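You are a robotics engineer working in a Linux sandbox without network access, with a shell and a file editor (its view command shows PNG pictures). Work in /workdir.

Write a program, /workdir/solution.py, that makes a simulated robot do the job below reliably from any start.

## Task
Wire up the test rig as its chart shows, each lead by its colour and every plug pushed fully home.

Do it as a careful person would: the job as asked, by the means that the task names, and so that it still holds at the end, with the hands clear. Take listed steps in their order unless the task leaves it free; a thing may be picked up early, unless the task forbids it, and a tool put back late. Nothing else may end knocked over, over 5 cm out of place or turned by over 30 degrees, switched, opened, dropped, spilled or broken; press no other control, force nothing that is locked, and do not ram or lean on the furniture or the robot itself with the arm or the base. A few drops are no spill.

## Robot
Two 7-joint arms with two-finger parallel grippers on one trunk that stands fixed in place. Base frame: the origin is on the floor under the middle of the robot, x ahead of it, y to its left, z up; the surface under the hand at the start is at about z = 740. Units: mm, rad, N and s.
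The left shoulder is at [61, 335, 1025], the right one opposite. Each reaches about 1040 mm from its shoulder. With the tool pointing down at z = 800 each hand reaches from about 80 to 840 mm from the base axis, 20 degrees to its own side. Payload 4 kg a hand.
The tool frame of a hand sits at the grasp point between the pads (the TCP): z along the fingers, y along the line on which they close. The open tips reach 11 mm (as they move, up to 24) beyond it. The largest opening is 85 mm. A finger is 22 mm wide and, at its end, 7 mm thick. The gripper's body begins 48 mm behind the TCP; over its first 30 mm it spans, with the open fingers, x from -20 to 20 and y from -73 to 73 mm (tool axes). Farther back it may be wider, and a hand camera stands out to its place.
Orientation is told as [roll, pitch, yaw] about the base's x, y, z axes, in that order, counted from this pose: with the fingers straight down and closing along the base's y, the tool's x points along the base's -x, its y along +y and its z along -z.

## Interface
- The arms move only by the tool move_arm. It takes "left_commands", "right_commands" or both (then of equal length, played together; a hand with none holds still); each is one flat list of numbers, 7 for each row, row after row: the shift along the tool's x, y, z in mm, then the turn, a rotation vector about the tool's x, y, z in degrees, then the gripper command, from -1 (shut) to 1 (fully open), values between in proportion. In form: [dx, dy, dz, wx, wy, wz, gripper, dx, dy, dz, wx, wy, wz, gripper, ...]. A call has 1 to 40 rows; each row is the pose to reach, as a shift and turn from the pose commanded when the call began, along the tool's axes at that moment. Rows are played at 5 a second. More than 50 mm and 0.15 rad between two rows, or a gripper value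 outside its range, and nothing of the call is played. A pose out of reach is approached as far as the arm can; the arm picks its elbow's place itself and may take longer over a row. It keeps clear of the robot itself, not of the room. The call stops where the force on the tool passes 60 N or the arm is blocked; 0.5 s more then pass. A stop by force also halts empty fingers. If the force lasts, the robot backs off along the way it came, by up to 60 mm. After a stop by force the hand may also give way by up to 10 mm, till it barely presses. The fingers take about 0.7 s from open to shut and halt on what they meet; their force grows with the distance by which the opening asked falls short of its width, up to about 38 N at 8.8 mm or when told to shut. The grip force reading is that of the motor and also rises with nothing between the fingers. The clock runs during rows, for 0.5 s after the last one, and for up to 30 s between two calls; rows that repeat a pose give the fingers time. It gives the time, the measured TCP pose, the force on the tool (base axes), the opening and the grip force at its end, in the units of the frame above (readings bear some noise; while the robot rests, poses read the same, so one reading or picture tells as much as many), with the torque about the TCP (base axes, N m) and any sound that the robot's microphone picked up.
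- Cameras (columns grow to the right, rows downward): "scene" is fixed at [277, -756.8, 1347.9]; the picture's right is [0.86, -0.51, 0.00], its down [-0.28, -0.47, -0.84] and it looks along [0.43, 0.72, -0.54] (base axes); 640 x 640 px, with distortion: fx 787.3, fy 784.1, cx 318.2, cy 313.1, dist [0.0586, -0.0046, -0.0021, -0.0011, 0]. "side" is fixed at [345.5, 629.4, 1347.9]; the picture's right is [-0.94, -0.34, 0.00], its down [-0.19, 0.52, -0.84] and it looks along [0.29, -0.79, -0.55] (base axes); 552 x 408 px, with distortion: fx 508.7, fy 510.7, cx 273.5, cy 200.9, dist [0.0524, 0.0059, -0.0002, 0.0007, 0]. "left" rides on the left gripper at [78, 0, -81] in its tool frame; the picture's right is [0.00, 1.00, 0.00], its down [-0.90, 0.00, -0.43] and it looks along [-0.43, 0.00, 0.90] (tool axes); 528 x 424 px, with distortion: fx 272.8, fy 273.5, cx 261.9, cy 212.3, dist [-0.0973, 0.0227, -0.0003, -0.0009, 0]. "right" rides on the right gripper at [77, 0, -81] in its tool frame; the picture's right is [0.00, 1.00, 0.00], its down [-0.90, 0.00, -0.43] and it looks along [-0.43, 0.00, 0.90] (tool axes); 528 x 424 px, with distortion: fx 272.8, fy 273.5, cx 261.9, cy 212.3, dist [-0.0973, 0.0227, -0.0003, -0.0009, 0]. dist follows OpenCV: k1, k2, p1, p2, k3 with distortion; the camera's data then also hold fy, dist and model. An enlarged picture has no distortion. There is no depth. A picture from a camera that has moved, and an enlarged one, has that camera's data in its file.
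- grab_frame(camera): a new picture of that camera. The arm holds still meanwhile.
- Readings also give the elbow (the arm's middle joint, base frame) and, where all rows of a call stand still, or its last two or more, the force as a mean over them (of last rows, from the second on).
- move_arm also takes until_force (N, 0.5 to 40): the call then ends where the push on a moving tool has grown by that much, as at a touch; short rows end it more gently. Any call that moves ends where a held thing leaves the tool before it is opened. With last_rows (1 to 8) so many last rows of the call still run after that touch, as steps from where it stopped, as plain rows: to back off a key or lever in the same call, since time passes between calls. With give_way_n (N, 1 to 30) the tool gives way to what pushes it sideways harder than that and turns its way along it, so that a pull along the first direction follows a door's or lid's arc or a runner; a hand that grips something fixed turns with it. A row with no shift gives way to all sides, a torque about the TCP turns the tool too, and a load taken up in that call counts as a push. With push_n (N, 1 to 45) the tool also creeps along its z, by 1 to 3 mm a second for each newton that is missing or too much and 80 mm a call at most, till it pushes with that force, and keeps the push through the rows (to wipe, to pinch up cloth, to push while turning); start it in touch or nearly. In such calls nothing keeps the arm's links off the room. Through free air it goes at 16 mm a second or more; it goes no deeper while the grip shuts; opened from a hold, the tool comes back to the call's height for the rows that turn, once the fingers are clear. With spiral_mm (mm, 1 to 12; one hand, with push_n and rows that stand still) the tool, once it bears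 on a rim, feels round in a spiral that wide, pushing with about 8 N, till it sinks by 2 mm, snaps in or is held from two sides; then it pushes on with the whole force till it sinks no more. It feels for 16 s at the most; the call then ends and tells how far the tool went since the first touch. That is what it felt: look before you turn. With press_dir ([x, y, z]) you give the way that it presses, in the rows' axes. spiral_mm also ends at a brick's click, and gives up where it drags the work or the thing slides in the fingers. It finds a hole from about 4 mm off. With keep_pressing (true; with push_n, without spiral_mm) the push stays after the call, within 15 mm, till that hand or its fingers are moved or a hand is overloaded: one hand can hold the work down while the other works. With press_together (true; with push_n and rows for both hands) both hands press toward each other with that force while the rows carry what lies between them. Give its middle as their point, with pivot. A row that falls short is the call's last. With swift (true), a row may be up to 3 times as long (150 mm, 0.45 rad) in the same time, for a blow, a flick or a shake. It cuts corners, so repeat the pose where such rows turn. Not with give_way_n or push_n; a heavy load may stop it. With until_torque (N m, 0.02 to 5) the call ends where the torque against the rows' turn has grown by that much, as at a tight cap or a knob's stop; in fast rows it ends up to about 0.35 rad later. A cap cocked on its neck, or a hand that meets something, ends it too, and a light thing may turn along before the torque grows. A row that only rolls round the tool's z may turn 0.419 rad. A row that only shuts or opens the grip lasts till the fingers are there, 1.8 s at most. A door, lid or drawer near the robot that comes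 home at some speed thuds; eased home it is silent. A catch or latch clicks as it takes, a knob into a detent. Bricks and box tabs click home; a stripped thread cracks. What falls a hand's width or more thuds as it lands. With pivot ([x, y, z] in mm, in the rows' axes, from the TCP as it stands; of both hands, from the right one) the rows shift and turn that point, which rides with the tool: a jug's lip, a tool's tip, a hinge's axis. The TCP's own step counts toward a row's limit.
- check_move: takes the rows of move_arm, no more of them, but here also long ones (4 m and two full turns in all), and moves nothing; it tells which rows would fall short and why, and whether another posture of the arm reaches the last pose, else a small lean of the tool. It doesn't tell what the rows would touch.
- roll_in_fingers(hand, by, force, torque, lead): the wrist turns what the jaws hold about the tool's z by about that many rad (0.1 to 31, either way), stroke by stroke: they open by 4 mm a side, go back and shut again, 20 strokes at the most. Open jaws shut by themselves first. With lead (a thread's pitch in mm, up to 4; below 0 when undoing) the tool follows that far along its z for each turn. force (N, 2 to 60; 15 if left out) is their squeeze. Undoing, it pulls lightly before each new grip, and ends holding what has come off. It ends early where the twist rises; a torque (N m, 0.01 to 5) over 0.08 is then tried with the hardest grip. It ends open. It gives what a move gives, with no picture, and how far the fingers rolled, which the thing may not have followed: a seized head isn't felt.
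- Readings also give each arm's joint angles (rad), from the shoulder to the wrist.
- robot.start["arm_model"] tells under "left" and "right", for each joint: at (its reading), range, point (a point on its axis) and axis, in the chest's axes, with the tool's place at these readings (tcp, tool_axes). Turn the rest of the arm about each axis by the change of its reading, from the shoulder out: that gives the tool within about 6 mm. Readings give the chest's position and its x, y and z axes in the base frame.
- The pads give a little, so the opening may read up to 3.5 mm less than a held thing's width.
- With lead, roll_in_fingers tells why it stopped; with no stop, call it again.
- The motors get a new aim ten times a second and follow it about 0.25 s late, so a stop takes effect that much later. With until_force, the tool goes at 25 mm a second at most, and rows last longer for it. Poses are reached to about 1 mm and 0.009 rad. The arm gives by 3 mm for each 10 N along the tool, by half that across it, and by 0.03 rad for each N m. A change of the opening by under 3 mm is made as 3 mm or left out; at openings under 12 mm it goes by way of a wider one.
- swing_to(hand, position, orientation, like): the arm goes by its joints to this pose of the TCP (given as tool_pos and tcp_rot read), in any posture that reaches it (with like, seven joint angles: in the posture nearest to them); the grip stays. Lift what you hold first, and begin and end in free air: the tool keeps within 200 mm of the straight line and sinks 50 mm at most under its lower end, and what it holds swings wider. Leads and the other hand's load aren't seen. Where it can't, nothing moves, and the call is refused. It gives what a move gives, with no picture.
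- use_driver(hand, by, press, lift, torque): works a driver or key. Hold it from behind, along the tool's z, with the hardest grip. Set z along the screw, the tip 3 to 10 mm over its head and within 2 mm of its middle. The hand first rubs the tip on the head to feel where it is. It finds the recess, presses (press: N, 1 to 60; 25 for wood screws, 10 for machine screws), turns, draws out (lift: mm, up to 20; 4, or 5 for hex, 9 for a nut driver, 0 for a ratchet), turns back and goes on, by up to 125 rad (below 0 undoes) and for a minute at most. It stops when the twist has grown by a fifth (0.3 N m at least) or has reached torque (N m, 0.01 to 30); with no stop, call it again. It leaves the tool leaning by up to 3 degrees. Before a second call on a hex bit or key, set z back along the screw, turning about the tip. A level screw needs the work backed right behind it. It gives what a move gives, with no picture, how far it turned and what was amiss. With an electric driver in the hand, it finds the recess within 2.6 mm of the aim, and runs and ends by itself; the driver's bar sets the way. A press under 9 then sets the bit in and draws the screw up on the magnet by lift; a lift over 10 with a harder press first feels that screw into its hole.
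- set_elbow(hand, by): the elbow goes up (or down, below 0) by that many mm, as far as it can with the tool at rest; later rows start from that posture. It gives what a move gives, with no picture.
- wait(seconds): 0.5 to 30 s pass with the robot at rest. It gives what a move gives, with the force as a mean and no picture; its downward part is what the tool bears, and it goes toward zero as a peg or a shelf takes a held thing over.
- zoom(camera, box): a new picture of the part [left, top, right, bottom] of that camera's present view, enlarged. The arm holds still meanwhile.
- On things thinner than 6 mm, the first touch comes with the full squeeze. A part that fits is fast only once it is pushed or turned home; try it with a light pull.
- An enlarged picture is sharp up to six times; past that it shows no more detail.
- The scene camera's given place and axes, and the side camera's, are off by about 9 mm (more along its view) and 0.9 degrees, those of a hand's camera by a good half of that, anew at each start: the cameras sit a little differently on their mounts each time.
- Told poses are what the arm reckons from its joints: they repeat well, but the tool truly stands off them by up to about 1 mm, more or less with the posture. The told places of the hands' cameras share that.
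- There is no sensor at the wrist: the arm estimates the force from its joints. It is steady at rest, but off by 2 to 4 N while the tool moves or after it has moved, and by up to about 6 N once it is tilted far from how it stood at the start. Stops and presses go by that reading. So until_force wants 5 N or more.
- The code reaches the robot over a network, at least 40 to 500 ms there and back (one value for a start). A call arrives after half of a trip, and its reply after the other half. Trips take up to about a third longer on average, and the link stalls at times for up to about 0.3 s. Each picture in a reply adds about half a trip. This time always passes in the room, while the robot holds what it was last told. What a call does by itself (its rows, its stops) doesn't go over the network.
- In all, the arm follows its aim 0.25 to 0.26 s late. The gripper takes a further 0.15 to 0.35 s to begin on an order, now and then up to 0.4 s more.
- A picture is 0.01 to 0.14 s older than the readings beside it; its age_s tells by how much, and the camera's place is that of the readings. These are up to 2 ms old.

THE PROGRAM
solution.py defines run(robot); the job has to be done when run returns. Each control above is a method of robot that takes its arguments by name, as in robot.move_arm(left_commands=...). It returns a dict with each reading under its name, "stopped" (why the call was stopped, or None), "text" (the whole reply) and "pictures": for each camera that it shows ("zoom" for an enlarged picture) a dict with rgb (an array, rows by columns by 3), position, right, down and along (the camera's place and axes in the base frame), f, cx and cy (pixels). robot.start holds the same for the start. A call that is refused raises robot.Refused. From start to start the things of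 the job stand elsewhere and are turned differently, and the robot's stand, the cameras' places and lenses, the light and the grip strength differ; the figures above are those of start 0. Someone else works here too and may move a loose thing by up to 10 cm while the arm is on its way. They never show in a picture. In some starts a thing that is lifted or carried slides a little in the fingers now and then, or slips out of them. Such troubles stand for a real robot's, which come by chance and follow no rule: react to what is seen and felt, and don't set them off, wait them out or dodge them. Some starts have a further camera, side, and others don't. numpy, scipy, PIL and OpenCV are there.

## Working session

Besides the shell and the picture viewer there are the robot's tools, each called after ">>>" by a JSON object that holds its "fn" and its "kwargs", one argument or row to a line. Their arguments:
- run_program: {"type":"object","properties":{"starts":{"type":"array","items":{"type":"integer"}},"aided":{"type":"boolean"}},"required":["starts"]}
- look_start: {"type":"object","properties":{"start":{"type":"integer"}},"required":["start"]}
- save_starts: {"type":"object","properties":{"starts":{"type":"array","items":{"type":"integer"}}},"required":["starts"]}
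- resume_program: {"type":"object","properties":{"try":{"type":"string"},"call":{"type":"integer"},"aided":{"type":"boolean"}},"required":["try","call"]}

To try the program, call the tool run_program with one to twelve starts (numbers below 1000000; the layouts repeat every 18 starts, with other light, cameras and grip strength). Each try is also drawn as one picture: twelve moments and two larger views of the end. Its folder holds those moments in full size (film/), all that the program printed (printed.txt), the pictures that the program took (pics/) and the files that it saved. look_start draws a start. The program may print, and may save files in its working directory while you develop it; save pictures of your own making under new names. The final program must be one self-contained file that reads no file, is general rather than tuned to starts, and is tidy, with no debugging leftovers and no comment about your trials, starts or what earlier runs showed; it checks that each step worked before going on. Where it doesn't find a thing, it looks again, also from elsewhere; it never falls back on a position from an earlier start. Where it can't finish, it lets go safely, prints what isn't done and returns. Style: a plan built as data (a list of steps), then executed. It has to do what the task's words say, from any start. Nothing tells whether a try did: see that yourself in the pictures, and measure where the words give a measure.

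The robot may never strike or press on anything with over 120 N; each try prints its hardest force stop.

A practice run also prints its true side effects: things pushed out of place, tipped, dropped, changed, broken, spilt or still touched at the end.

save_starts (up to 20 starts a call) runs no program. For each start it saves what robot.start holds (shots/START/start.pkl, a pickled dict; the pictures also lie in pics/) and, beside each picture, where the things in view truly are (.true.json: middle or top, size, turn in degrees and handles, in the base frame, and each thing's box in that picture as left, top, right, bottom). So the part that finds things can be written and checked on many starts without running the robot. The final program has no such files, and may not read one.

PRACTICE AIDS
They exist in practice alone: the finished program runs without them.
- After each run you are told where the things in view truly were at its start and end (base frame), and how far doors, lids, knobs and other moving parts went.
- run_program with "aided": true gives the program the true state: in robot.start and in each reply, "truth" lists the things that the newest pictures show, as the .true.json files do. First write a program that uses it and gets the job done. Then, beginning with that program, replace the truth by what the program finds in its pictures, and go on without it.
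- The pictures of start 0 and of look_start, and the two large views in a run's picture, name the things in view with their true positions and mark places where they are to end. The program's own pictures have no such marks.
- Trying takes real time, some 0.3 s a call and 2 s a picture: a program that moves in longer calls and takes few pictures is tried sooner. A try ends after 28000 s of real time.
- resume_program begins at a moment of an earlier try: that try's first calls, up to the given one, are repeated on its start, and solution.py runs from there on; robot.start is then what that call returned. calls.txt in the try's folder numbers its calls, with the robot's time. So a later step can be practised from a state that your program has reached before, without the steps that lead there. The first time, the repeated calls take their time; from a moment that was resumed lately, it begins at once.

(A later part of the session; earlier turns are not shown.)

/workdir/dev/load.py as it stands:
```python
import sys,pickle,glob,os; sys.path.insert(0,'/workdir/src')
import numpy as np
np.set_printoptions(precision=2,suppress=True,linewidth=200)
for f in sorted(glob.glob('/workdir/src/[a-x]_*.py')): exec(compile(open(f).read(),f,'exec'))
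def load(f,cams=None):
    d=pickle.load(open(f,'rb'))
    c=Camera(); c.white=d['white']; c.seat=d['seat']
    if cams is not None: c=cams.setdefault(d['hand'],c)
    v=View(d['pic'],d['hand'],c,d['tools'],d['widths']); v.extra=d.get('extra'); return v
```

```bash
cd /workdir; sed -n 1,420p src/g_job.py
```

```text
# --------------------------------------------------------------------------
# The steps of the job
# --------------------------------------------------------------------------

class Lead:
    """A lead, its two sockets by the hand that serves each, and how far it has come."""

    def __init__(self, colour, ends):
        self.colour = colour
        self.kind = FLAT if ends[0] in SLOTS else ROUND
        self.sockets = dict(zip(HANDS, sorted(ends, key=lambda name: -SOCKETS[name][1])))
        self.seen_at = None  # where it last lay
        self.by_cord = None  # the hand that holds its cord
        self.held = {}  # by hand: the plug's pose in the tool's frame
        self.home = set()  # the hands whose plugs are fully in
        self.loose = set()  # the hands whose plugs stand in their sockets, but not fully in
        self.afresh = False  # whether it is to be put down and taken anew

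    def in_hand(self):
        return bool(self.held or self.by_cord)


class Job:
    def __init__(self, robot):
        self.arms = Arms(robot)
        self.rig = self.chart = self.table = None
        self.leads = []
        self.step = None  # the step under way
        self.failures = Counter()  # by step
        self.upset = False  # whether a step has just failed
        self.surveyed = self.inspected = self.clear = False

    @property
    def retry(self):
        """How often the step under way has failed."""
        return self.failures[self.step]

    def socket(self, name):
        return self.rig @ pose(None, SOCKETS[name])

    def free_sockets(self):
        taken = [lead.sockets[hand] for lead in self.leads for hand in lead.home | lead.loose]
        return [name for name in SOCKETS if name not in taken]

    def room(self):
        return Room(self.rig, self.chart, any(lead.home for lead in self.leads))

    def travel(self, goals, **options):
        """Take hands to poses by a way that is high over the table and keeps them apart."""
        arms = self.arms
        rise = {hand: raised(arms.commanded[hand]) for hand in goals}
        over = {hand: raised(goal) for hand, goal in goals.items()}
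        apart = {hand: shifted(rise[hand], [-20, SIDE[hand] * 70, 0]) for hand in goals}
        routes = [[rise, over, goals], [apart, over, goals]]
        routes += [[rise, {hand: over[hand]}, over, goals] for hand in goals]
        arms.move(*max(routes, key=lambda route: min(arms.gap(*route), 15.0)), step=45, **options)

    def stand_clear(self):
        self.travel({hand: rest_pose(hand) for hand in HANDS})
        self.clear = True

    # ---- looking around

    def overview(self, shift=(0, 0, 0), lean=5):
        goals = {hand: pose(aim(0, lean), np.array([520, SIDE[hand] * 190, 1040]) + np.multiply(shift, [1, SIDE[hand], 1]))
                 for hand in HANDS}
        for hand in HANDS:
            if self.rig is None and not self.arms.in_posture(hand):
                self.arms.swing(hand, shifted(goals[hand], [-60, SIDE[hand] * 60, 0]))
        self.travel(goals, rest=1)
        return [self.arms.look(hand) for hand in HANDS]

    def survey_rig(self):
        """Find the board, then measure the sockets from several sides with both cameras."""
        for shift in ((0, 0, 0), (70, -40, 30), (-40, 60, 40)):
            self.wide = self.overview(shift)
            rig = find_board(self.wide)
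            if rig is not None:
                break
        else:
            raise Trouble("the rig is not in sight")
        spots = {"left": carry(rig, [0, 165, 0]), "right": carry(rig, [0, -95, 10])}
        points = carry(rig, list(SOCKETS.values()))
        points, yaw, views = {"left": points[3:], "right": points[:7]}, heading(rig[:3, 0]), []
        for turns, lean, far in (((30, 25), 8, 250), ((-25, -30), 8, 250), ((-35, 35), 38, 230), ((0, 0), 38, 250)):
            far += 15 * self.retry + 40 * (self.rig is not None)
            self.arms.move({hand: tool_seeing(aim(yaw + change, lean), spots[hand], far)
                            for hand, change in zip(HANDS, turns)}, step=45, rest=1)
            views += [self.arms.zoom(hand, points[hand], 22) for hand in HANDS]
        self.rig = fit_rig(views, rig, self.free_sockets(), calibrate=self.rig is None)
        self.surveyed = True

    def read_wiring(self):
        place = np.array([-80, 20, 240]) + self.retry * np.array([12, -10, -8])
        self.arms.move({hand: pose(aim(0, 46), carry(self.rig, place + [0, SIDE[hand] * 140, 0])) for hand in HANDS},
                       step=45, rest=1)
        views = [self.arms.look(hand) for hand in HANDS]
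        self.chart = find_chart(views, self.rig)
        leads = [Lead(colour, ends) for colour, ends in read_chart(views, self.chart).items()]
        self.leads = sorted(leads, key=lambda lead: (
            lead.kind.flat, SOCKETS[lead.sockets["right"]][1], -SOCKETS[lead.sockets["right"]][0]))
        self.map_table(self.wide + views)
        for lead in self.leads:
            print("%s: %s to %s" % (lead.colour, lead.sockets["right"], lead.sockets["left"]))

    def map_table(self, views):
        self.table = TableMap(views, self.rig, self.chart, (640, -30), (340, 520))

    def look_at_lead(self, lead, place):
        """Look closely, and again if only a part shows. Returns the lead's line and the map, or None."""
        for _ in range(3):
            hand = "left" if place[1] > self.rig[1, 3] + 20 else "right"
            aims = [tool_seeing(aim(0, lean), place, 250) for lean in (10, 22, 34, 0)]
            tool = next((tool for tool in aims if within_reach(hand, tool)), None)
            if tool is None:
                return None
            self.arms.opening.update({hand: 24.0, OTHER[hand]: OPEN})
            self.travel({hand: tool, OTHER[hand]: rest_pose(OTHER[hand])}, rest=1)
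            view = self.arms.zoom(hand, place, 140)
            table = TableMap([view], self.rig, self.chart, place[:2], (220, 220))
            line = table.trace(lead.colour)
            if line is None:
                return None
            if 0.85 < len(line) / LEAD_LENGTH < 1.3 and view.holds(view.project(line), 10).all():
                return line, table
            place = line.mean(0)
        return None

    def find_lead(self, lead):
        for shift in (None, (0, 0, 0), (60, 110, 0)):
            if shift is not None:
                self.map_table(self.overview(shift))
            places = [lead.seen_at] if shift is None and lead.seen_at is not None else self.table.hints(lead.colour)
            for place in places:
                found = self.look_at_lead(lead, place)
                if found:
                    lead.seen_at = found[0].mean(0)
                    return found
        raise Trouble("the %s lead is not in sight" % lead.colour)

    # ---- getting a plug into each hand

    def pick_up(self, lead):
        """Pinch the cord at its bend and lift it, so that both plugs hang free."""
        arms = self.arms
        line, table = self.find_lead(lead)
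        hand = table.views[0].hand
        grips = [tool for _, tool in cord_grips(line, table.others(lead.colour), self.room())
                 if within_reach(hand, tool)]
        down = next((tool for tool in grips[:8] if arms.reaches(hand, shifted(tool, 55 * UP), tool)), None)
        if down is None:
            raise Trouble("the %s lead lies where it can't be gripped" % lead.colour)
        spot = carry(down, PAD_CORNER)
        arms.move({hand: shifted(down, 55 * UP)}, rest=1)
        shift = cord_shift(arms.zoom(hand, spot, 50), lead.colour, line[np.linalg.norm(line - spot, axis=1) < 45])
        if shift is None:
            raise Trouble("the %s lead is no longer where it was" % lead.colour)
        down = shifted(down, shift)
        arms.move({hand: shifted(down, 14 * UP)}, step=25)
        arms.play(arms.tracks([{hand: shifted(down, 3 * UP)}, {hand: shifted(down, -5 * UP)}], 2, 0.1), until_force=5)
        if carry(arms.tool(hand), PAD_CORNER)[2] > TABLE_Z + 3.5:
            raise Trouble("the fingers met something over the table")
        if abs(arms.grip(hand, 0) - lead.kind.pinched) > 2.0:
            raise Trouble("the fingers did not get the %s cord" % lead.colour)
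        lead.by_cord = hand
        to_plugs = unit((line[0] + line[-1]) / 2 - spot) * [1, 1, 0]
        start = arms.commanded[hand]
        lifted = shifted(start, 80 * to_plugs + 250 * UP)
        arms.move({hand: shifted(start, 50 * to_plugs + 100 * UP)}, {hand: lifted}, step=30)
        arms.move({hand: shifted(between(lifted, self.hang_pose(lead), 0.4), 60 * UP)})

    def hang_pose(self, lead):
        hand = lead.by_cord
        yaw = inward(hand, 40)
        return tool_at(aim(yaw, 30, inward(hand, 20)), HUB + turn("z", yaw) @ [-15, 0, 124 if lead.kind.flat else 132])

    def spot_plug(self, lead, hand, guess, lean, choose):
        """Look for a hanging plug near a guess, from several places if need be."""
        for back, aside, reach in ((75, 0, 60), (110, 35, 100), (110, -25, 100)):
            tool = backed(guess @ pose(None, [0, SIDE[hand] * aside, 0]) @ grip_on(lead.kind, lean), back)
            self.arms.move({hand: tool}, rest=1)
            view = self.arms.zoom(hand, carry(guess, [0, 0, 8]), reach)
            plug = choose(find_plugs(view, lead.colour, lead.kind, guess, reach))
            if plug is not None:
                return plug
        raise Trouble("no %s plug hangs in sight" % lead.colour)

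    def face_plug(self, hand, plug, yaw):
        """Turn the other hand till the flat plug that hangs from it shows its broad side. Returns its pose then."""
        twist, holder = twist_of(hand, plug, yaw), OTHER[hand]
        swivel = about(plug[:3, 3], inward(hand, min(-twist % 180, 110)))
        self.arms.move({hand: backed(self.arms.commanded[hand], 30)}, {holder: swivel @ self.arms.commanded[holder]},
                       step=25, rest=8)
        return swivel @ plug

    def take(self, lead, hand, guess, lean, choose):
        """Close in on a hanging plug, looking again till it hangs still in front of the fingers, and grip it."""
        arms, kind, yaw = self.arms, lead.kind, heading(guess[:3, 0])
        plug, moved, faced = self.spot_plug(lead, hand, guess, lean, choose), np.inf, False
        for _ in range(8):
            if kind.flat and abs(twist_of(hand, plug, yaw)) > 38 and not faced:
                plug, moved, faced = self.face_plug(hand, plug, yaw), np.inf, True
            grip = next((tool for tool in plug_grips(hand, kind, plug, yaw, lean)
                         if hands_gap(tool, arms.commanded[OTHER[hand]]) > 4
                         and stretch(hand, backed(tool, 40)) > STRETCH[0]), None)
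            if grip is None:
                raise Trouble("the %s plug hangs where it can't be taken" % lead.colour)
            off = inverse(grip) @ arms.commanded[hand]
            aside = np.linalg.norm(off[:2, 3])
            if aside < 5.0 and moved < 3.0:
                break
            arms.move(*[{hand: backed(grip, back)} for back in ((70, 40) if aside > 20 else (40,))], step=25, rest=1)
            view = arms.zoom(hand, carry(plug, [0, 0, 6]), 32)
            again = min(find_plugs(view, lead.colour, kind, pose(upright(heading(-grip[:3, 0]), plug[:3, 2]), plug[:3, 3]), 25),
                        default=None, key=lambda found: np.linalg.norm(found[:3, 3] - plug[:3, 3]))
            if again is None:
                plug, moved = self.spot_plug(lead, hand, guess, lean, choose), np.inf
            else:
                plug, moved = again, np.linalg.norm(np.cross(again[:3, 3] - plug[:3, 3], unit(plug[:3, 3] - view.eye)))
        else:
            raise Trouble("the %s plug does not come to rest" % lead.colour)
        arms.move({hand: backed(grip, 20)}, {hand: grip}, step=12, rest=1)
        if abs(arms.grip(hand, 0) - kind.width) > 1.3:
            self.let_go(hand)
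            raise Trouble("the fingers did not get the %s plug" % lead.colour)
        lead.held[hand] = squared(inverse(arms.tool(hand)) @ plug)

    def let_go(self, hand, opening=OPEN):
        self.arms.grip(hand, opening)
        self.arms.move({hand: backed(self.arms.commanded[hand], 45)}, step=15)

    def take_first(self, lead):
        """The free hand takes the plug that hangs farther from the hand that holds the cord."""
        holder, hand = lead.by_cord, OTHER[lead.by_cord]
        guess, far = pose(upright(inward(hand, 45)), HUB), turn("z", inward(holder, 45))[:, 0]
        self.arms.opening[hand] = OPEN
        self.arms.move({holder: self.hang_pose(lead), hand: backed(guess @ grip_on(lead.kind), 75)}, rest=6)
        self.take(lead, hand, guess, 50, lambda plugs: max(plugs, key=lambda plug: plug[:3, 3] @ far, default=None))
        lead.by_cord = None
        self.let_go(holder)

    def take_second(self, lead):
        """The other plug now hangs from the first: below it if the cord is thin, beside it if it is stiff."""
        arms, (holder,) = self.arms, lead.held
        hand = OTHER[holder]
        if lead.kind.flat:
            hold = tool_at(aim(0, 4, inward(holder, 20)), HUB + [0, SIDE[holder] * 20, 75])
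            guess, lean = pose(upright(inward(hand, 17)), HUB + [12, 0, -108]), 49
        else:
            hold = pose(upright(inward(holder, 45)), HUB) @ inverse(lead.held[holder])
            toward = -turn("z", inward(hand, 45))[:, 0]
            guess, lean = pose(upright(inward(hand, 52), UP + 0.22 * toward), HUB + 45 * toward - 58 * UP), 45
        arms.opening[hand] = OPEN
        near = backed(guess @ grip_on(lead.kind, lean), 75)
        aside = shifted(arms.commanded[hand], [-40, SIDE[hand] * 110, -40]) if arms.gap({hand: near}) < 10 else near
        arms.move({hand: aside}, {holder: hold, hand: near}, rest=4)
        corner = carry(hold, PAD_CORNER)
        self.take(lead, hand, guess, lean, lambda plugs: min(
            (plug for plug in plugs if np.linalg.norm(plug[:3, 3] - corner) > 28),
            key=lambda plug: plug[2, 3], default=None))

    def grips_plug(self, lead, hand):
        return abs(self.arms.width(hand) - lead.kind.width) < 1.8

    def fit_held(self, lead, hand, views, shifts, degrees):
        """The pose in the room of the plug in a hand, or None if the views do not agree on one."""
        if not all(self.grips_plug(lead, holder) for holder in lead.held):
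            raise Trouble("a %s plug has slipped from the fingers" % lead.colour)
        expected = self.arms.tool(hand) @ squared(lead.held[hand])
        prior, fits = near_to(expected, shifts, degrees), []
        for ahead, up, tilt in ((0, 0, 0), (0, -5, 0), (4, 0, -12), (-4, 0, 12), (0, 5, 0), (5, -4, 0), (-5, -4, 0)):
            fits.append(fit_plug(views, lead.colour, lead.kind, expected @ pose(turn("y", tilt), [ahead, 0, up]), prior))
            if all(agree.sum() > max(25, 0.6 * len(agree)) for agree in fits[-1][1]):
                break
        plug, agreement = max(fits, key=lambda fit: sum(np.sqrt(agree.sum()) for agree in fit[1]))
        return plug if all(agree.sum() > max(12, 0.3 * len(agree)) for agree in agreement) else None

    def measure_plugs(self, lead):
        """Hold the plugs side by side, and see with both cameras how each sits in its fingers."""
        arms = self.arms
        places = {hand: pose(upright(inward(hand, 42)), HUB + [0, SIDE[hand] * 55, -15]) for hand in HANDS}
        arms.move({hand: places[hand] @ inverse(lead.held[hand]) for hand in HANDS}, step=30, rest=1)
        for hand in HANDS:
            views = [arms.zoom(eye, carry(places[hand], [0, 0, 5]), 26) for eye in HANDS]
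            plug = self.fit_held(lead, hand, views, (8, 0.7, 8), (1.5, 15, 2))
            if plug is None or not holds_well(lead.kind, inverse(arms.tool(hand)) @ plug):
                del lead.held[hand]
                self.let_go(hand)
                raise Trouble("the %s plug sits badly in the %s hand" % (lead.colour, hand))
            lead.held[hand] = inverse(arms.tool(hand)) @ plug

    # ---- plugging in

    def seat_of(self, lead, hand):
        """The pose of a hand's plug when it is home."""
        yaw = 0 if lead.kind.flat else inward(hand, 30 if hand == "right" else 25)
        return self.socket(lead.sockets[hand]) @ pose(turn("z", yaw))

    def over_socket(self, lead, hand, height):
        """The tool pose that has the plug's tip at a height over its socket."""
        return shifted(self.seat_of(lead, hand), UP * (height + lead.kind.nose)) @ inverse(lead.held[hand])

    def socket_views(self, name):
        """A view from each hand, each shifted so that the socket lies just where it is seen."""
        point, views, rings = self.socket(name)[:3, 3], [], 0
        for hand in HANDS:
            view = self.arms.zoom(hand, point + 16 * UP, 27)
            for pixel in find_rings(view, self.rig, 3.0, [name]).values():
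                view.centre, rings = view.centre + pixel - view.project(point), rings + 1
            views.append(view)
        return views, rings

    def check_rig(self, lead):
        """Make sure that the rig has not been moved."""
        points = [self.socket(name)[:3, 3] for name in lead.sockets.values()]
        if not any(find_rings(self.arms.zoom(hand, points, 25), self.rig, 3.0, self.free_sockets()) for hand in HANDS):
            self.surveyed = False
            raise Trouble("the rig is no longer where it was")

    def bring_over(self, lead, hand):
        """Bring a plug over its socket, and the other hand to where it sees that from the side."""
        arms, other = self.arms, OTHER[hand]
        hover, socket = self.over_socket(lead, hand, 6), self.socket(lead.sockets[hand])
        if other in lead.held:
            beside = socket @ pose(turn("z", inward(other, 33 + 8 * (self.retry % 2))),
                                   [-40, 135, 60] if lead.kind.flat else [-20, 105, 55])
            watch = beside @ inverse(lead.held[other])
            arms.move({hand: shifted(hover, [-30, 0, 100]), other: shifted(watch, [-30, 0, 70])}, step=35, rest=1)
            self.check_rig(lead)
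            arms.move({hand: shifted(hover, 25 * UP), other: shifted(watch, 10 * UP)}, step=35)
        else:
            choices = watch_poses(other, socket[:3, 3], self.room(), hover)
            away = shifted(arms.commanded[other], [-30, SIDE[other] * 40, 30])
            watch = next((tool for tool in choices[2 * self.retry:] + choices if arms.reaches(other, away, tool)), None)
            if watch is None:
                raise Trouble("there is no place from which to see %s" % lead.sockets[hand])
            arms.move({other: away}, {hand: shifted(hover, 40 * UP), other: watch}, step=35)
        arms.move({hand: hover, other: watch}, step=15, rest=1)

    def settle(self, hand, target, point):
        """Correct a hand's pose till a point of its tool is where it should be."""
        arms = self.arms
        for _ in range(4):
            error = target @ inverse(arms.tool(hand))
            if np.linalg.norm((carry(target, point) - carry(arms.tool(hand), point))[:2]) < 0.3:
                return
            arms.play({hand: [error @ arms.commanded[hand]] * 2})

    def press(self, lead, hand):
        """Push a plug straight down, step by step, and ease off. Returns whether it snapped home."""
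        arms, tip = self.arms, carry(lead.held[hand], lead.kind.tip)
        start, asked, idle = arms.tool(hand), arms.commanded[hand], arms.force(hand)[2]
        level, arms.heard = self.socket(lead.sockets[hand])[2, 3], ""
        for _ in range(24):
            tool = arms.tool(hand)
            depth, push = level - carry(tool, tip)[2], arms.force(hand)[2] - idle
            if "snap" in arms.heard or push > (11 if depth < 2.5 else 36) or depth > lead.kind.nose + 2.5:
                break
            goal = shifted(start, UP * (carry(tool, tip)[2] - carry(start, tip)[2] - 3.0))
            if arms.play({hand: [between(arms.commanded[hand], goal @ inverse(tool) @ arms.commanded[hand], 0.8)]}):
                break
        arms.play({hand: [shifted(asked, UP * (arms.tool(hand)[2, 3] - start[2, 3]))] * 2})
        return "snap" in arms.heard

    def plug_in(self, lead, hand):
        """Line the plug up with its socket by sight, press it home and let go."""
        arms, name = self.arms, lead.sockets[hand]
        self.bring_over(lead, hand)
        for _ in range(5):
            views, rings = self.socket_views(name)
            plug = self.fit_held(lead, hand, views, (3, 1.5, 3), (1.5, 5, 2))
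            if plug is None or not rings:
                raise Trouble("the %s plug and %s can't be seen together" % (lead.colour, name))
            lead.held[hand] = inverse(arms.tool(hand)) @ plug
            if np.linalg.norm((inverse(self.over_socket(lead, hand, 6)) @ arms.tool(hand))[:3, 3]) < 3.5:
                low = self.over_socket(lead, hand, 1.5)
                arms.move({hand: low}, rest=1)
                self.settle(hand, low, carry(lead.held[hand], lead.kind.tip))
                if self.press(lead, hand):
                    del lead.held[hand]
                    lead.home.add(hand)
                    return self.let_go(hand, lead.kind.width + 6.5)
            arms.move({hand: self.over_socket(lead, hand, 6)}, step=8, rest=1)
        raise Trouble("the %s plug does not go into %s" % (lead.colour, name))

    def standing(self, lead, hand, views):
        """How high a plug stands out of its socket, or None if the views show none there."""
        seat = self.seat_of(lead, hand)
        fits = [fit_plug(views, lead.colour, lead.kind, shifted(seat, height * UP), near_to(seat, (1, 1, 20), (3, 3, 3)))
                for height in (0, 4)]
        plug, agreement = max(fits, key=lambda fit: sum(agree.sum() for agree in fit[1]))
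        return plug[2, 3] - seat[2, 3] if max(agree.sum() for agree in agreement) > 30 else None

    def inspect(self):
        """Look at every plug that was pushed in, from both sides; a doubtful one again from elsewhere."""
        doubts = {(lead, hand): [] for lead in self.leads for hand in lead.home}
        for yaw, lean in ((35, 32), (15, 40), (45, 15)):
            if not doubts:
                break
            self.travel({hand: tool_seeing(aim(inward(hand, yaw), lean), carry(self.rig, [-10, 40 + SIDE[hand] * 75, 10]),
                                           340, 22) for hand in HANDS}, rest=1)
            for kind in {lead.kind for lead, _ in doubts}:
                ends = [(lead, hand) for lead, hand in doubts if lead.kind is kind]
                points = [self.socket(lead.sockets[hand])[:3, 3] + 10 * UP for lead, hand in ends]
                views = [self.arms.zoom(hand, points, 22) for hand in HANDS]
                for lead, hand in ends:
                    height = self.standing(lead, hand, views)
                    if height is not None and height < 1.3:
                        del doubts[lead, hand]
                    elif height is not None:
                        doubts[lead, hand].append("high")
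                    elif any(find_rings(view, self.rig, 3.0, [lead.sockets[hand]], 0.8) for view in views):
                        doubts[lead, hand].append("empty")
        for (lead, hand), findings in doubts.items():
            if len(findings) > 1:
                lead.home.discard(hand)
                lead.loose |= {hand} if "high" in findings else set()
            else:
                print("the %s plug snapped into %s, but can't be seen there" % (lead.colour, lead.sockets[hand]))
        if any(len(findings) > 1 for findings in doubts.values()):
```

```bash
cd /workdir; sed -n 420,490p src/g_job.py; cat src/d_lead.py src/e_plug.py
```

```text
        if any(len(findings) > 1 for findings in doubts.values()):
            raise Trouble("not every plug is home")
        self.inspected = True

    # ---- after a setback

    def take_stock(self):
        """Find out what the hands still hold, and move them out of whatever they touch."""
        arms, holders = self.arms, set()
        self.upset = False
        arms.commanded = {hand: arms.tool(hand) for hand in HANDS}
        for lead in self.leads:
            for hand in [hand for hand in lead.held if not self.grips_plug(lead, hand)]:
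                del lead.held[hand]
                if not lead.held and not lead.home:
                    lead.by_cord, lead.afresh = hand, True
            lead.afresh |= bool(lead.by_cord) and arms.width(lead.by_cord) < 0.15
            holders |= {lead.by_cord, *lead.held}
        for hand in HANDS:
            low = arms.commanded[hand][2, 3] < TABLE_Z + 125
            if hand in holders and low:
                arms.move({hand: shifted(arms.commanded[hand], 25 * UP)}, step=10)
            elif hand not in holders and (low or arms.opening[hand] < 15):
                self.let_go(hand)
            if arms.cramped(hand):
                arms.lower_elbow(hand)

    def lay_down(self, lead):
        """Put down what the hands hold of a lead: on a bare part of the table, unless one end is plugged in."""
        arms, lead.afresh = self.arms, False
        for hand in list(lead.held)[0 if lead.home else 1:]:
            del lead.held[hand]
            self.let_go(hand)
        if not lead.in_hand():
            return
        hand = lead.by_cord or next(iter(lead.held))
        spot = self.table.clear_spot([self.rig[0, 3] - 190, SIDE[hand] * 130, TABLE_Z])
        low, along = tool_at(aim(0, 15), spot + [0, SIDE[hand] * 50, 22]), np.array([0, -SIDE[hand], 0])
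        self.travel({OTHER[hand]: rest_pose(OTHER[hand])})
        arms.move({hand: shifted(arms.commanded[hand], UP * max(0, 1130 - arms.commanded[hand][2, 3]))},
                  {hand: shifted(low, 100 * along + 330 * UP)}, {hand: shifted(low, 100 * along + 170 * UP)}, step=35)
        arms.move({hand: shifted(low, 50 * along + 70 * UP)}, {hand: low}, step=20)
        lead.held, lead.by_cord, lead.seen_at = {}, None, spot
        self.let_go(hand)

    def unplug(self, lead, hand):
        """Draw a plug out of its socket again."""
        arms, held = self.arms, inverse(grip_on(lead.kind))
        grip = shifted(self.seat_of(lead, hand), 2 * UP * (hand in lead.loose)) @ inverse(held)
        arms.opening[hand] = lead.kind.width + 7.5
        self.travel({hand: backed(grip, 60), OTHER[hand]: rest_pose(OTHER[hand])})
        arms.move({hand: backed(grip, 20)}, {hand: grip}, step=10, rest=1)
        self.settle(hand, grip, held[:3, 3])
        arms.grip(hand, 0)
        lead.home.discard(hand)
        lead.loose.discard(hand)
        if not self.grips_plug(lead, hand):
            raise Trouble("there is no %s plug in %s" % (lead.colour, lead.sockets[hand]))
        lead.held[hand] = held
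        arms.move({hand: shifted(arms.commanded[hand], 24 * UP)}, step=3)
        if not lead.home:
            arms.move({hand: shifted(arms.commanded[hand], [-30, 0, 190])}, step=25)


# --------------------------------------------------------------------------
# Finding a lead that lies on the table
# --------------------------------------------------------------------------

LEAD_LENGTH = 268.0  # of its coloured part
CORD_Z = TABLE_Z + 2.0


def box(xs, ys, zs):
    return grid(xs, ys, zs).reshape(-1, 3)


HOUSINGS = {
    "motor": box((-58, 52), (-120, -59), (BOARD_Z, 31)),
    "controller": box((-42, 42), (-14, 68), (BOARD_Z, 7)),
    "receiver": box((-66, -22), (104, 169), (BOARD_Z, -15)),
    "servo": box((22, 54), (110, 182), (BOARD_Z, 22)),
}


def blank(image, view, points):
    """Clear an image where a convex thing stands in the view."""
    if ((points - view.eye) @ view.frame[:3, 2]).min() > 20:
        cv2.fillConvexPoly(image, cv2.convexHull(np.clip(view.project(points), -9999, 9999).astype(np.int32)), 0)


def cord_likeness(view, colour):
    """Likeness to a colour that also takes in cords which blur has made pale."""
    if ("cord", colour) not in view.cache:
        if "against" not in view.cache:
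            ground = cv2.medianBlur(view.rgb, 2 * int(view.focal[0] / 22) + 1).astype(np.float32) + 1
            smooth = cv2.GaussianBlur(view.rgb.astype(np.float32), (0, 0), 0.8) + 1
            tint = cv2.cvtColor(ground / view.camera.white, cv2.COLOR_RGB2HSV)
            pale = (tint[..., 1] < 0.25) & (tint[..., 2] > 0.35)
            view.cache["against"] = cv2.split(cv2.cvtColor(smooth / ground, cv2.COLOR_RGB2HSV)), pale
        (h, s, v), pale = view.cache["against"]
        hue, spread, least = COLOURS[colour]
        faint = (np.abs(wrap(h - hue)) < 1.4 * spread) * ramp(s, 0.5 * least, 0.07) * (v > 0.4) * pale
        view.cache["cord", colour] = np.maximum(faint, view.likeness(COLOURS[colour])).astype(np.float32)
    return view.cache["cord", colour].copy()


def longest_path(mask, strength):
    """The cells along the middle of a thin shape, from end to end."""
    cells = np.argwhere(mask)
    pairs = cKDTree(cells).query_pairs(1.5, output_type="ndarray")
    steps = np.linalg.norm(cells[pairs[:, 0]] - cells[pairs[:, 1]], axis=1)
    toll = 1 / (0.15 + strength[mask][pairs].mean(1)) ** 2
    plain, weighted = (coo_matrix((costs, pairs.T), (len(cells),) * 2).tocsr() for costs in (steps, steps * toll))
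    first = dijkstra(plain, False, 0).argmax()
    path = [dijkstra(plain, False, first).argmax()]
    before = dijkstra(weighted, False, first, return_predecessors=True)[1]
    while path[-1] != first:
        path.append(before[path[-1]])
    return cells[path]


def evenly(line):
    """A line with a point at every millimetre."""
    run = np.r_[0, np.cumsum(np.linalg.norm(np.diff(line, axis=0), axis=1))]
    return np.stack([np.interp(np.arange(0, run[-1] + 1e-6), run, column) for column in line.T], 1)


def cord_shift(view, colour, points):
    """The small shift that lays points of a cord onto it in a new view, or None if there is none."""
    image = cv2.GaussianBlur(cord_likeness(view, colour), (0, 0), 1.2 * view.scale(points[0]))
    points = points[view.holds(view.project(points), 20)]
    shifts = box(np.arange(-8, 8.1, 0.5), np.arange(-8, 8.1, 0.5), [0])
    scores = view.read(image, shifts[:, None] + points).sum(1) / max(len(points), 30)
    best = (scores - 0.004 * np.linalg.norm(shifts, axis=1)).argmax()
    return shifts[best] if scores[best] > 0.45 else None


class TableMap:
    """The leads' colours as seen from above, a cell for each millimetre."""

    def __init__(self, views, rig, chart, middle, reach, height=CORD_Z):
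        self.views, self.rig, self.chart = views, rig, chart
        spans = [np.arange(-half, half) + centre for centre, half in zip(middle, reach)]
        self.plane = grid(*spans, [height])[:, :, 0]
        self.pixels = [view.project(self.plane) for view in views]

    def colour(self, colour):
        layers = []
        for view, pixels in zip(self.views, self.pixels):
            image = cord_likeness(view, colour)
            blank(image, view, carry(self.chart, on_chart(CHART_CORNERS)))
            if colour in ("blue", "purple"):
                blank(image, view, carry(self.rig, HOUSINGS["receiver"]))
            if colour == "blue":
                blank(image, view, carry(self.rig, HOUSINGS["motor"]))
            layers.append(sample(image, pixels))
        return np.max(layers, axis=0)

    def hints(self, colour):
        """Places where plugs and cord of this colour gather, the likeliest first."""
        strength = self.colour(colour)
        strength = np.maximum(strength - cv2.dilate(cv2.morphologyEx(strength, cv2.MORPH_OPEN, disc(9)), disc(5)), 0)
        strength = cv2.morphologyEx(strength, cv2.MORPH_OPEN, disc(1)) ** 2
        mass, places = cv2.blur(strength, (120, 120)) * 120 ** 2, []
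        while mass.max() > 60 and len(places) < 3:
            cell = np.unravel_index(mass.argmax(), mass.shape)
            near = np.linalg.norm(self.plane - self.plane[cell], axis=-1)
            weights = strength * (near < 90)
            places.append((self.plane * weights[..., None]).sum((0, 1)) / weights.sum())
            mass[near < 150] = 0
        return places

    def trace(self, colour):
        """The line of the thin shape of this colour that is most like a lead, or None."""
        strength = self.colour(colour)
        seen = (strength > 0.5).astype(np.uint8)
        count, labels, stats, _ = cv2.connectedComponentsWithStats(seen)
        seen = seen * (stats[labels, cv2.CC_STAT_AREA] >= 14).astype(np.uint8)
        count, labels, stats, _ = cv2.connectedComponentsWithStats(cv2.dilate(seen, disc(6)))
        strength, lines = cv2.GaussianBlur(strength, (0, 0), 2.0), []
        for label in 1 + np.argsort(-stats[1:, cv2.CC_STAT_AREA])[:6]:
            shape = labels == label
            line = evenly(gaussian_filter1d(self.plane[tuple(longest_path(shape, strength).T)], 3, 0, mode="nearest"))
            if len(line) > 50 and 1.0 < seen[shape].sum() / len(line) < 11.0:
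                lines.append(line[6:-6])
        return min(lines, key=lambda line: abs(len(line) - LEAD_LENGTH), default=None)

    def clear_spot(self, wanted):
        """The place near a wanted one that has the most bare table around it."""
        bare = np.max([sample(ramp(-view.hsv()[..., 1], -0.25, 0.05) * ramp(view.hsv()[..., 2], 0.45, 0.1), pixels)
                       for view, pixels in zip(self.views, self.pixels)], axis=0) > 0.5
        bare &= np.max([self.colour(colour) for colour in COLOURS], axis=0) < 0.5
        room = np.minimum(cv2.distanceTransform(bare.astype(np.uint8), cv2.DIST_L2, 3), 90)
        worth = room - 0.35 * np.linalg.norm((self.plane - wanted) * [2, 1, 0], axis=-1)
        return self.plane[np.unravel_index(worth.argmax(), worth.shape)]

    def others(self, colour):
        """Points of the other leads."""
        seen = np.max([self.colour(other) for other in COLOURS if other != colour], axis=0) > 0.5
        return self.plane[cv2.morphologyEx(seen.astype(np.uint8), cv2.MORPH_OPEN, np.ones((2, 2))) > 0][::3]


# --------------------------------------------------------------------------
# Finding and measuring a plug
# --------------------------------------------------------------------------

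def solid(halves, corner, low, high, chamfer):
    """Corner points of a bar with a rounded outline and chamfered ends."""
    angles = np.radians(np.arange(5, 360, 10))
    ring = np.c_[np.cos(angles), np.sin(angles)]
    core = np.sign(ring) * np.subtract(halves, corner)
    levels = ((chamfer, low), (0, low + chamfer), (0, high - chamfer), (chamfer, high))
    return np.vstack([np.c_[core + ring * (corner - cut), np.full(len(ring), z)] for cut, z in levels])


class Kind:
    """A kind of plug. Its frame lies in the body's front, z toward the cord, y across the width."""

    def __init__(self, flat, halves, corner, length, nose_halves, nose, cord, pinched):
        self.flat, self.width, self.length, self.nose, self.cord = flat, 2 * halves[1], length, nose, cord
        self.halves, self.pinched = halves, pinched
        self.tip = np.array([0.0, 0.0, -nose])
        self.body = solid(halves, corner, 0.0, length, 0.5)
        self.pin = solid(nose_halves, min(nose_halves), -nose, 0.5, 0.3)


ROUND = Kind(False, (5.15, 5.15), 5.15, 23.5, (2.4, 2.4), 13.0, 2.5, 3.5)
FLAT = Kind(True, (3.5, 5.5), 0.8, 19.8, (1.5, 4.0), 8.5, 1.5, 1.0)


def upright(yaw, axis=UP):
    """A plug's rotation: z along an axis, x as near to a heading as that allows."""
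    y = unit(np.cross(axis, turn("z", yaw)[:, 0]))
    return np.stack([np.cross(y, unit(axis)), y, unit(axis)], 1)


def hidden(view, points, margin=0.8):
    """Which points a finger of either hand hides."""
    result = np.zeros(points.shape[:-1], bool)
    for hand, tool in view.tools.items():
        gap, back = view.widths[hand] / 2, inverse(tool)
        eye = carry(back, view.eye)
        rays = carry(back, points) - eye + 1e-9
        for low, high in (((-11, gap, -48), (11, gap + 7.5, 24)), ((-8, gap + 7, -48), (8, gap + 16, 13))):
            for side in ([1, 1, 1], [1, -1, 1]):
                first = (np.subtract(low, margin) * side - eye) / rays
                second = (np.add(high, margin) * side - eye) / rays
                enter, leave = np.minimum(first, second).max(-1), np.maximum(first, second).min(-1)
                result |= (enter < leave) & (enter < 1) & (leave > 0)
    return result


def plug_scores(view, colour, kind, places, axis, half):
    """From 0 to 1, how much a view looks like a plug's body at each place."""
    middle = places.mean(0)
    sight = unit(middle - view.eye)
    across = unit(np.cross(axis, sight))
    bulge = 0.7 * half * min(abs(sight @ axis) / np.linalg.norm(np.cross(axis, sight)), 2.0)
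    image = cv2.GaussianBlur(view.likeness(COLOURS[colour]), (0, 0), 0.9 * view.scale(middle))

    def mean(sides, heights):
        spots = grid(sides, heights).reshape(-1, 2) @ np.array([across, axis])
        return view.read(image, places[:, None] + spots).mean(1)

    along = np.linspace(2.0 - bulge, kind.length - 2.0 + bulge, 4)
    inside = mean([-0.7 * half], along) * mean([0.7 * half], along)
    beside = mean([-half - 1.8, half + 1.8], along)
    ends = mean([-0.75 * half, 0.75 * half], [-2 - bulge, kind.length + 2.5 + bulge])
    return inside * (1 - 0.6 * beside) * (1 - 0.8 * ends)


def search_plugs(view, colour, kind, guess, reach):
    """Rough poses of the plugs that stand about as guessed, within reach of it across the line of sight."""
    sight = unit(guess[:3, 3] - view.eye)
    across = unit(np.cross(guess[:3, 2], sight))
    span = np.arange(-reach, reach + 1, 1.5)
    ahead = guess[:3, 3] - view.eye + grid(span, span).reshape(-1, 2) @ np.array([across, np.cross(sight, across)])
    ahead = ahead[view.holds(view.project(view.eye + ahead))]
    trials = [(view.eye + ahead * factor, spin(np.radians(angle) * sight) @ guess[:3, 2], half)
              for factor in (0.82, 1.0, 1.2) + (1.45,) * (reach > 40) for angle in (0, -14, 14)
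              for half in set(kind.halves)]
    scores = np.array([plug_scores(view, colour, kind, *trial) for trial in trials])
    found = []
    while scores.max() > 0.3 and len(found) < 3:
        trial, best = np.unravel_index(scores.argmax(), scores.shape)
        places, axis, _ = trials[trial]
        found.append(pose(upright(heading(guess[:3, 0]), axis), places[best]))
        gaps = ahead - ahead[best]
        scores[:, (np.abs(gaps @ across) < 9) & (np.linalg.norm(gaps, axis=1) < 20)] = 0
    return found


def outline(view, plug, shape, count):
    """Points of a solid's outline in the plug's frame, their pixels and outward normals."""
    corners = view.project(carry(plug, shape))
    order = cv2.convexHull(corners.astype(np.float32), returnPoints=False)[:, 0]
    order = np.r_[order, order[0]]
    run = np.r_[0, np.cumsum(np.linalg.norm(np.diff(corners[order], axis=0), axis=1))]
    stops = np.linspace(0, run[-1], count, endpoint=False)
    points = np.stack([np.interp(stops, run, column) for column in shape[order].T], 1)
    pixels = view.project(carry(plug, points))
    normals = unit((np.roll(pixels, -1, 0) - np.roll(pixels, 1, 0))[:, ::-1] * [1, -1] + 1e-9)
    return points, pixels, normals * np.sign(((pixels - pixels.mean(0)) * normals).sum())


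def edges_near(view, likeness, pixels, normals, scale, reach):
    """The pixels where a colour ends, sought along the normals, and their worth from 0 to 1."""
    steps = np.linspace(-reach, reach, 41)

    def profile(image, shift):
        return sample(image, pixels[:, None] + normals[:, None] * ((steps + shift) * scale)[:, None])

    near, far = max(reach / 20, 1.0 / scale), max(0.5, 2.5 / scale, reach / 4)
    change = np.linalg.norm(profile(view.tone(), near) - profile(view.tone(), -near), axis=-1)
    worth = profile(likeness, -far) * (1 - 0.7 * profile(likeness, far))
    best = (np.sqrt(change) * worth * np.exp(-0.5 * (steps / reach) ** 2)).argmax(1)
    weights = (change ** 2 + 1e-9) * (np.abs(steps - steps[best, None]) <= 1.5 * near)
    offsets = scale * (weights * steps).sum(1) / weights.sum(1)
    return pixels + normals * offsets[:, None], (worth * ramp(change, 0.03, 0.02))[np.arange(len(best)), best]


def plug_edges(view, colour, kind, plug, reach):
    """For the points of a plug's outline that are in sight: the edges found, their normals and worth."""
    scale = view.scale(plug[:3, 3])
    body, pin = outline(view, plug, kind.body, 90), outline(view, plug, kind.pin, 40)
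    root = view.project(carry(plug, box([0], [0], kind.length + np.arange(0, 10))))
    off_cord = np.linalg.norm(body[1][:, None] - root, axis=-1).min(1) > (kind.cord + 1.0) * scale
    off_body = ((pin[1][:, None] - body[1]) * body[2]).sum(-1).max(1) > 1.5 * scale
    metal = 1 - ramp(view.hsv()[..., 2], 0.4, 0.1) if kind.flat else view.likeness(BRASS)
    parts = []
    for (points, pixels, normals), likeness, free in ((body, view.likeness(COLOURS[colour]), off_cord),
                                                      (pin, metal, off_body & (reach <= 2))):
        edges, worth = edges_near(view, likeness, pixels, normals, scale, reach)
        keep = free & view.holds(pixels, 3) & ~hidden(view, carry(plug, points))
        parts.append((points[keep], edges[keep], normals[keep], worth[keep]))
    return [np.concatenate(column) for column in zip(*parts)]


def fit_plug(views, colour, kind, plug, prior=None):
    """Fit a plug's pose to its outline. Returns it, and for each view how well each point in sight agrees.

    A prior gives further misses for a pose, in units of their spread.
    """
    for reach in (4.0, 4.0, 3.0, 2.0, 1.2, 0.8):
        found = [plug_edges(view, colour, kind, plug, reach) for view in views]

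        def moved(x):
            return plug @ pose(spin(x[3:] / 20), x[:3])

        def misses(trial):
            return [((view.project(carry(trial, points)) - edges) * normals).sum(1) / view.scale(plug[:3, 3])
                    for view, (points, edges, normals, _) in zip(views, found)]

        def costs(x):
            trial = moved(x)
            off = np.concatenate(misses(trial))
            off = np.concatenate([part[3] for part in found]) * off / (1 + (off / (0.2 * reach)) ** 2) ** 0.3
            return np.r_[off / 0.25, x / 12, prior(trial) if prior else []]

        plug = moved(least_squares(costs, np.zeros(6), method="lm", max_nfev=50).x)
    return plug, [ramp(part[3], 0.2, 0.1) * np.exp(-(miss / 0.3) ** 2) for miss, part in zip(misses(plug), found)]


def near_to(expected, shifts, degrees):
    """A prior: the spreads of a plug's shifts and turns from an expected pose, in that pose's axes."""
    back = inverse(expected)

    def prior(plug):
        gap = back @ plug
        return np.r_[gap[:3, 3] / shifts, np.degrees(spin_of(gap[:3, :3])) / degrees]
    return prior


def find_plugs(view, colour, kind, guess, reach):
    """The poses of the plugs that one view shows near a guess; their size tells how far off they are."""
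    starts = [rough @ pose(turn("z", twist)) for rough in search_plugs(view, colour, kind, guess, reach)
              for twist in ((-20, 20, -68, 68) if kind.flat else (0,))]
    fits = [fit_plug([view], colour, kind, start, near_to(start, 40.0, (15.0, 10.0, 20.0))) for start in starts]
    plugs = []
    for plug, (agree,) in sorted(fits, key=lambda fit: -fit[1][0].sum()):
        sight = unit(plug[:3, 3] - view.eye)
        if agree.sum() > 50 and all(np.linalg.norm(np.cross(sight, other[:3, 3] - view.eye)) > 7 for other in plugs):
            plugs.append(plug)
    return plugs
```

```bash
cd /workdir; grep -n "" runs/014_start1/printed.txt | sed -n '/pick_up purple/,$p' | cut -c1-260 | head -50; cat dev/kin.py; cat dev/t_k3.py
```

```text
129:[252 s c231 p58] pick_up purple [] w 16.7 16.7
130:    line 280 grips [(0, 25), (5, 25), (5, 40)]
131:    cord shift [0.5 0.5 0. ] at [511.6 191.1 742. ]
132:      ! c237 ["stopped in row 10 (left hand): the force on the tool changed by as much as was asked; the commanded pose now lies on the row's line, as far along as the tool got"]
133:    grip left 0 -> 0.3 corner [504.8 204.3 740.6]
134:    margins [((0.35, 4), 1311), ((0.59, 4), 1408)]
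135:[268 s c240 p60] take_first purple [] w 0.0 25.7
136:    p61 plugs [(array([ 1.3, -4.8, -2.2]), 'tilt', array([-6.7, -0.8, 56.6]), 'yaw 9', 'err', array([-2.2, -2. , -0.8])), (array([-11.2,  19.6,  -4.2]), 'tilt', array([-3.7, -0.9, 56.9]), 'yaw 43', 'err', array([-0.3, -1.7, -0.7]))] true 
137:    p62 plugs [(array([ 2.7, -0.2,  0.3]), 'tilt', array([-7.3, -1. , 56.5]), 'yaw 4', 'err', array([ 0.1, -2. , -0.4])), (array([-7.7, 25.8, -1.2]), 'tilt', array([-6. , -0.6, 56.7]), 'yaw 27', 'err', array([-1.7, -1.8,  0. ]))] true 
138:    p63 plugs [(array([ 0.6,  0.2, -0.4]), 'tilt', array([-7.5, -1.2, 56.5]), 'yaw 1', 'err', array([ 0.6, -1.8, -0.8])), (array([-8.2, 26.7, -1.9]), 'tilt', array([-7.2, -1.2, 56.5]), 'yaw 26', 'err', array([-1.6, -1.8, -0.3]))] true 
139:    grip right 0 -> 11.2 corner [ 547.3   -1.6 1036.4]
140:    grip left 26.0 -> 26.0 corner [ 527.9   10.6 1154. ]
141:    margins [((0.0, 7), 1386), ((0.43, 4), 1392)]
142:[285 s c251 p63] take_second purple [] w 26.0 11.2
143:      ! c252 ['right hand out of reach, approached as far as the arm can: row 12 (row 12: joint 1, 5 at its end (1 is at the shoulder); short by 4.0 mm and 0.07 rad)']
144:    MOVE the left hand fell short of its aim take_second 1266 [('right', array([ 1.8, -0.4, 16. ]), 643, array([ 3.1, -0.4,  2.5,  1.4,  3.1, -1. , -0.2])), ('left', array([  1.4, -27.6, -34.4]), 367, array([-0.2,  0.2, -1. ,  2.1,  1.3,  0.4,  1.7]))]
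145:setback: the left hand fell short of its aim
146:[290 s c253 p63] take_stock  [] w 26.0 11.2
147:      ! c254 ['right hand out of reach, approached as far as the arm can: row 1']
148:    margins [((0.45, 4), 1436), ((-0.01, 1), 1417)]
149:[291 s c254 p63] take_second purple [] w 26.0 11.2
150:      ! c255 ['right hand out of reach, approached as far as the arm can: row 3 (row 3: joint 1, 5 at its end (1 is at the shoulder); short by 4.0 mm and 0.087 rad)']
151:    MOVE the right hand fell short of its aim take_second 1266 [('right', array([ 2.4,  0.8, 15. ]), 643, array([ 3.1, -0.4,  2.5,  1.4,  3.1, -1.1, -0.2])), ('left', array([-0.5,  0.2, -0. ]), 367, array([ 0.2,  0.4, -0.8,  2.1,  1.6,  0.7,  1.2]))]
152:setback: the right hand fell short of its aim
153:[294 s c256 p63] take_stock  [] w 26.0 11.2
154:      ! c257 ['right hand out of reach, approached as far as the arm can: row 1']
155:    margins [((0.42, 4), 1421), ((-0.01, 1), 1417)]
156:[294 s c257 p63] take_second purple [] w 26.0 11.2
157:      ! c258 ['right hand out of reach, approached as far as the arm can: row 2 (row 2: joint 1, 5 at its end (1 is at the shoulder); short by 4.0 mm and 0.07 rad)']
158:    MOVE the right hand fell short of its aim take_second 1266 [('right', array([ 3.3,  1.9, 13.7]), 643, array([ 3.1, -0.4,  2.5,  1.3,  3.1, -1.1, -0.2])), ('left', array([0.8, 0.4, 0.2]), 367, array([ 0.2,  0.4, -0.8,  2.1,  1.7,  0.7,  1.2]))]
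159:setback: the right hand fell short of its aim
160:[296 s c259 p63] take_stock  [] w 26.0 11.2
161:      ! c260 ['right hand out of reach, approached as far as the arm can: row 1']
162:    margins [((0.4, 4), 1421), ((-0.01, 1), 1415)]
163:[297 s c260 p63] lay_down purple [] w 26.0 11.2
164:      ! c262 ['right hand out of reach, approached as far as the arm can: row 2 (row 2: joint 1, 5 at its end (1 is at the shoulder); short by 7.0 mm and 0.122 rad)']
165:    MOVE the right hand fell short of its aim lay_down 1469 [('right', array([ -22.9,   15.5, -169.4]), 550, array([ 3.1, -0.4,  2.5,  1.3,  3.1, -1.1, -0.3]))]
166:setback: the right hand fell short of its aim
167:[302 s c263 p63] take_stock  [] w 26.0 11.2
168:      ! c264 ['right hand out of reach, approached as far as the arm can: row 1']
169:    margins [((0.65, 4), 1377), ((-0.01, 1), 1415)]
170:[303 s c264 p63] take_second purple [] w 26.0 11.2
171:      ! c265 ['right hand out of reach, approached as far as the arm can: row 8 (row 8: joint 1, 5 at its end (1 is at the shoulder); short by 3.0 mm and 0.07 rad)']
172:    MOVE the right hand fell short of its aim take_second 1266 [('right', array([ 4.3,  3.6, -0.9]), 643, array([ 3.1, -0.4,  2.5,  1.3,  3.1, -1.1, -0.3])), ('left', array([-0.4,  0.4,  1.4]), 367, array([ 0.2,  0.4, -0.9,  2.1,  1.7,  0.8,  1.2]))]
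173:setback: the right hand fell short of its aim
174:[306 s c266 p63] take_stock  [] w 26.0 11.2
175:      ! c267 ['right hand out of reach, approached as far as the arm can: row 1']
176:    margins [((0.41, 4), 1416), ((-0.01, 1), 1416)]
177:[307 s c267 p63] take_second purple [] w 26.0 11.2
178:      ! c268 ['right hand out of reach, approached as far as the arm can: row 2 (row 2: joint 1, 5 at its end (1 is at the shoulder); short by 3.0 mm and 0.122 rad)']
from load import *
M=pickle.load(open('/workdir/shots/0/start.pkl','rb'))['arm_model']
CH=np.array([0,0,1025.])
def fk(h,q):
    m=M[h]; T=np.eye(4); pts=[]
    for i in range(7):
        p,a=np.array(m['point'][i])+CH,np.array(m['axis'][i]); pts.append(carry(T,p))
        R=spin(unit(a)*(q[i]-m['at'][i])); T=T@pose(R,p-R@p)
    return T@pose(np.array(m['tool_axes']).T,np.array(m['tcp'])+CH),pts[3]
def swivel(h,tool,e):
    s=SHOULDER*[1,SIDE[h],1]; a=unit(carry(tool,WRIST)-s); u=unit(UP-a*a[2]); o=np.cross(a,u)*-SIDE[h]
    return np.degrees(np.arctan2((e-s)@o,(e-s)@u))
def ik(h,tool,sw,q0):
    def f(q):
        T,e=fk(h,q); return np.r_[T[:3,3]-tool[:3,3],300*spin_of(T[:3,:3].T@tool[:3,:3]),3*wrap(swivel(h,tool,e)-sw)]
    r=least_squares(f,q0); return r.x,r.cost
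def hold(p,yaw,lean=50,h=8,axis=UP): return pose(upright(yaw,axis),p)@tool_at(aim(0,lean),[-1,0,h])
def table(tag,h,tool):
    out=[]
    for sw in (0,20,40,60,80,100,120):
        q=np.array(POSTURE); T0=pose(aim(0,5),[520,SIDE[h]*190,1040])
        q,c=ik(h,T0,sw,q)
        for s in (.33,.66,1): q,c=ik(h,between(T0,tool,s),sw,q)
        R=np.array(M[h]['range']); m=np.minimum(q-R[:,0],R[:,1]-q)
        out.append('%d:%5.2f(j%d) q6=%4.1f'%(sw,m.min(),m.argmin()+1,q[5]) if c<1 else '%d: ----'%sw)
    print('%-26s'%tag,' | '.join(out))
if __name__=='__main__':
    for h,q in (('right',[-0.9,1.7,-2.1,1.9,1.6,1.3,3.05]),('right',M['right']['at']),('left',M['left']['at']),('left',[.9,.9,.5,1.6,.3,-.2,2.4]),('left',[.2,1.1,-1.1,1.7,2.2,.9,1.5])):
        T,e=fk(h,q); print(h,T[:3,3],e,swivel(h,T,e),heading(-T[:3,0]),np.degrees(np.arccos(-T[2,2])))
    for rx,ry in ((615,-145),(715,5)):
        rig=pose(None,[rx,ry,789]); S=lambda n:carry(rig,SOCKETS[n]); print(rx,ry)
        table('R motor A','right',hold(S('motor A'),45)); table('R motor C','right',hold(S('motor C'),45))
        table('R RX','right',hold(S('controller RX'),0)); table('R CH1','right',hold(S('receiver CH1'),0))
        table('L ctl A','left',hold(S('controller A'),-25)); table('L CH2','left',hold(S('receiver CH2'),0)); table('L servo','left',hold(S('servo IN'),0))
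        table('L wait CH1','left',hold(S('receiver CH1')+[-40,135,60],-45))
        for n in ('controller A','controller C','receiver CH2','servo IN'):
            for yaw,lean,ang in ((55,48,20),(45,48,20)): table('watch %s %d'%(n,yaw),'right',tool_seeing(aim(yaw,lean),S(n),330,ang))
from kin import *
def tab(tag,h,tool):
    out=[]
    for sw in (0,25,50,75,100):
        q=np.array(POSTURE); T0=pose(aim(0,5),[520,SIDE[h]*190,1040])
        q,c=ik(h,T0,sw,q)
        for s in (.33,.66,1): q,c=ik(h,between(T0,tool,s),sw,q)
        R=np.array(M[h]['range']); m=np.minimum(q-R[:,0],R[:,1]-q)
        out.append('%5.2f(j%d)%4.1f'%(m.min(),m.argmin()+1,q[5]) if c<1 else '    ----     ')
    print('%-22s'%(tag+' '+h[0]),' | '.join(out))
for H in ([560,0,990],[540,0,1030]):
    H=np.array(H,float); print(H)
    for h in HANDS:
        tab('take',h,hold(H,inward(h,45)))
        tab('take b110',h,backed(hold(H,inward(h,45)),110))
        yaw=inward(h,45); tab('hang',h,tool_at(aim(yaw, 30, inward(h, 20)), H + turn("z", yaw) @ [-15, 0, 132]))
        tab('second round',h,backed(hold(H+[-32,SIDE[h]*32,-58],inward(h,58),32),75))
        tab('second flat',h,backed(hold(H+[0,0,-95],inward(h,8),46),110))
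        for dy in (0,-60,-110,30):
            tab('hold flat %d'%dy,h,tool_at(turn('z',dy)@aim(0,-8,inward(h,20)),H+[0,SIDE[h]*20,85]))
H=np.array([540,0,1030.])
for lean in (8,-8,-15):
  for h in HANDS:
    o=OTHER[h]; print(lean,h,end=': ')
    for off in ([5,-SIDE[h]*28,-185],[50,SIDE[h]*10,-165]):
        for dy in (30,0,-30,-60,-90,-120):
            Rz=turn('z',dy); holder=tool_at(Rz@aim(0,lean,inward(h,20)),H-Rz@off)
            print(round(min(hands_gap(holder,hold(H,inward(o,8)+t,46)) for t in (-20,0,20))),end=' ')
        print('|',end=' ')
    print()
```

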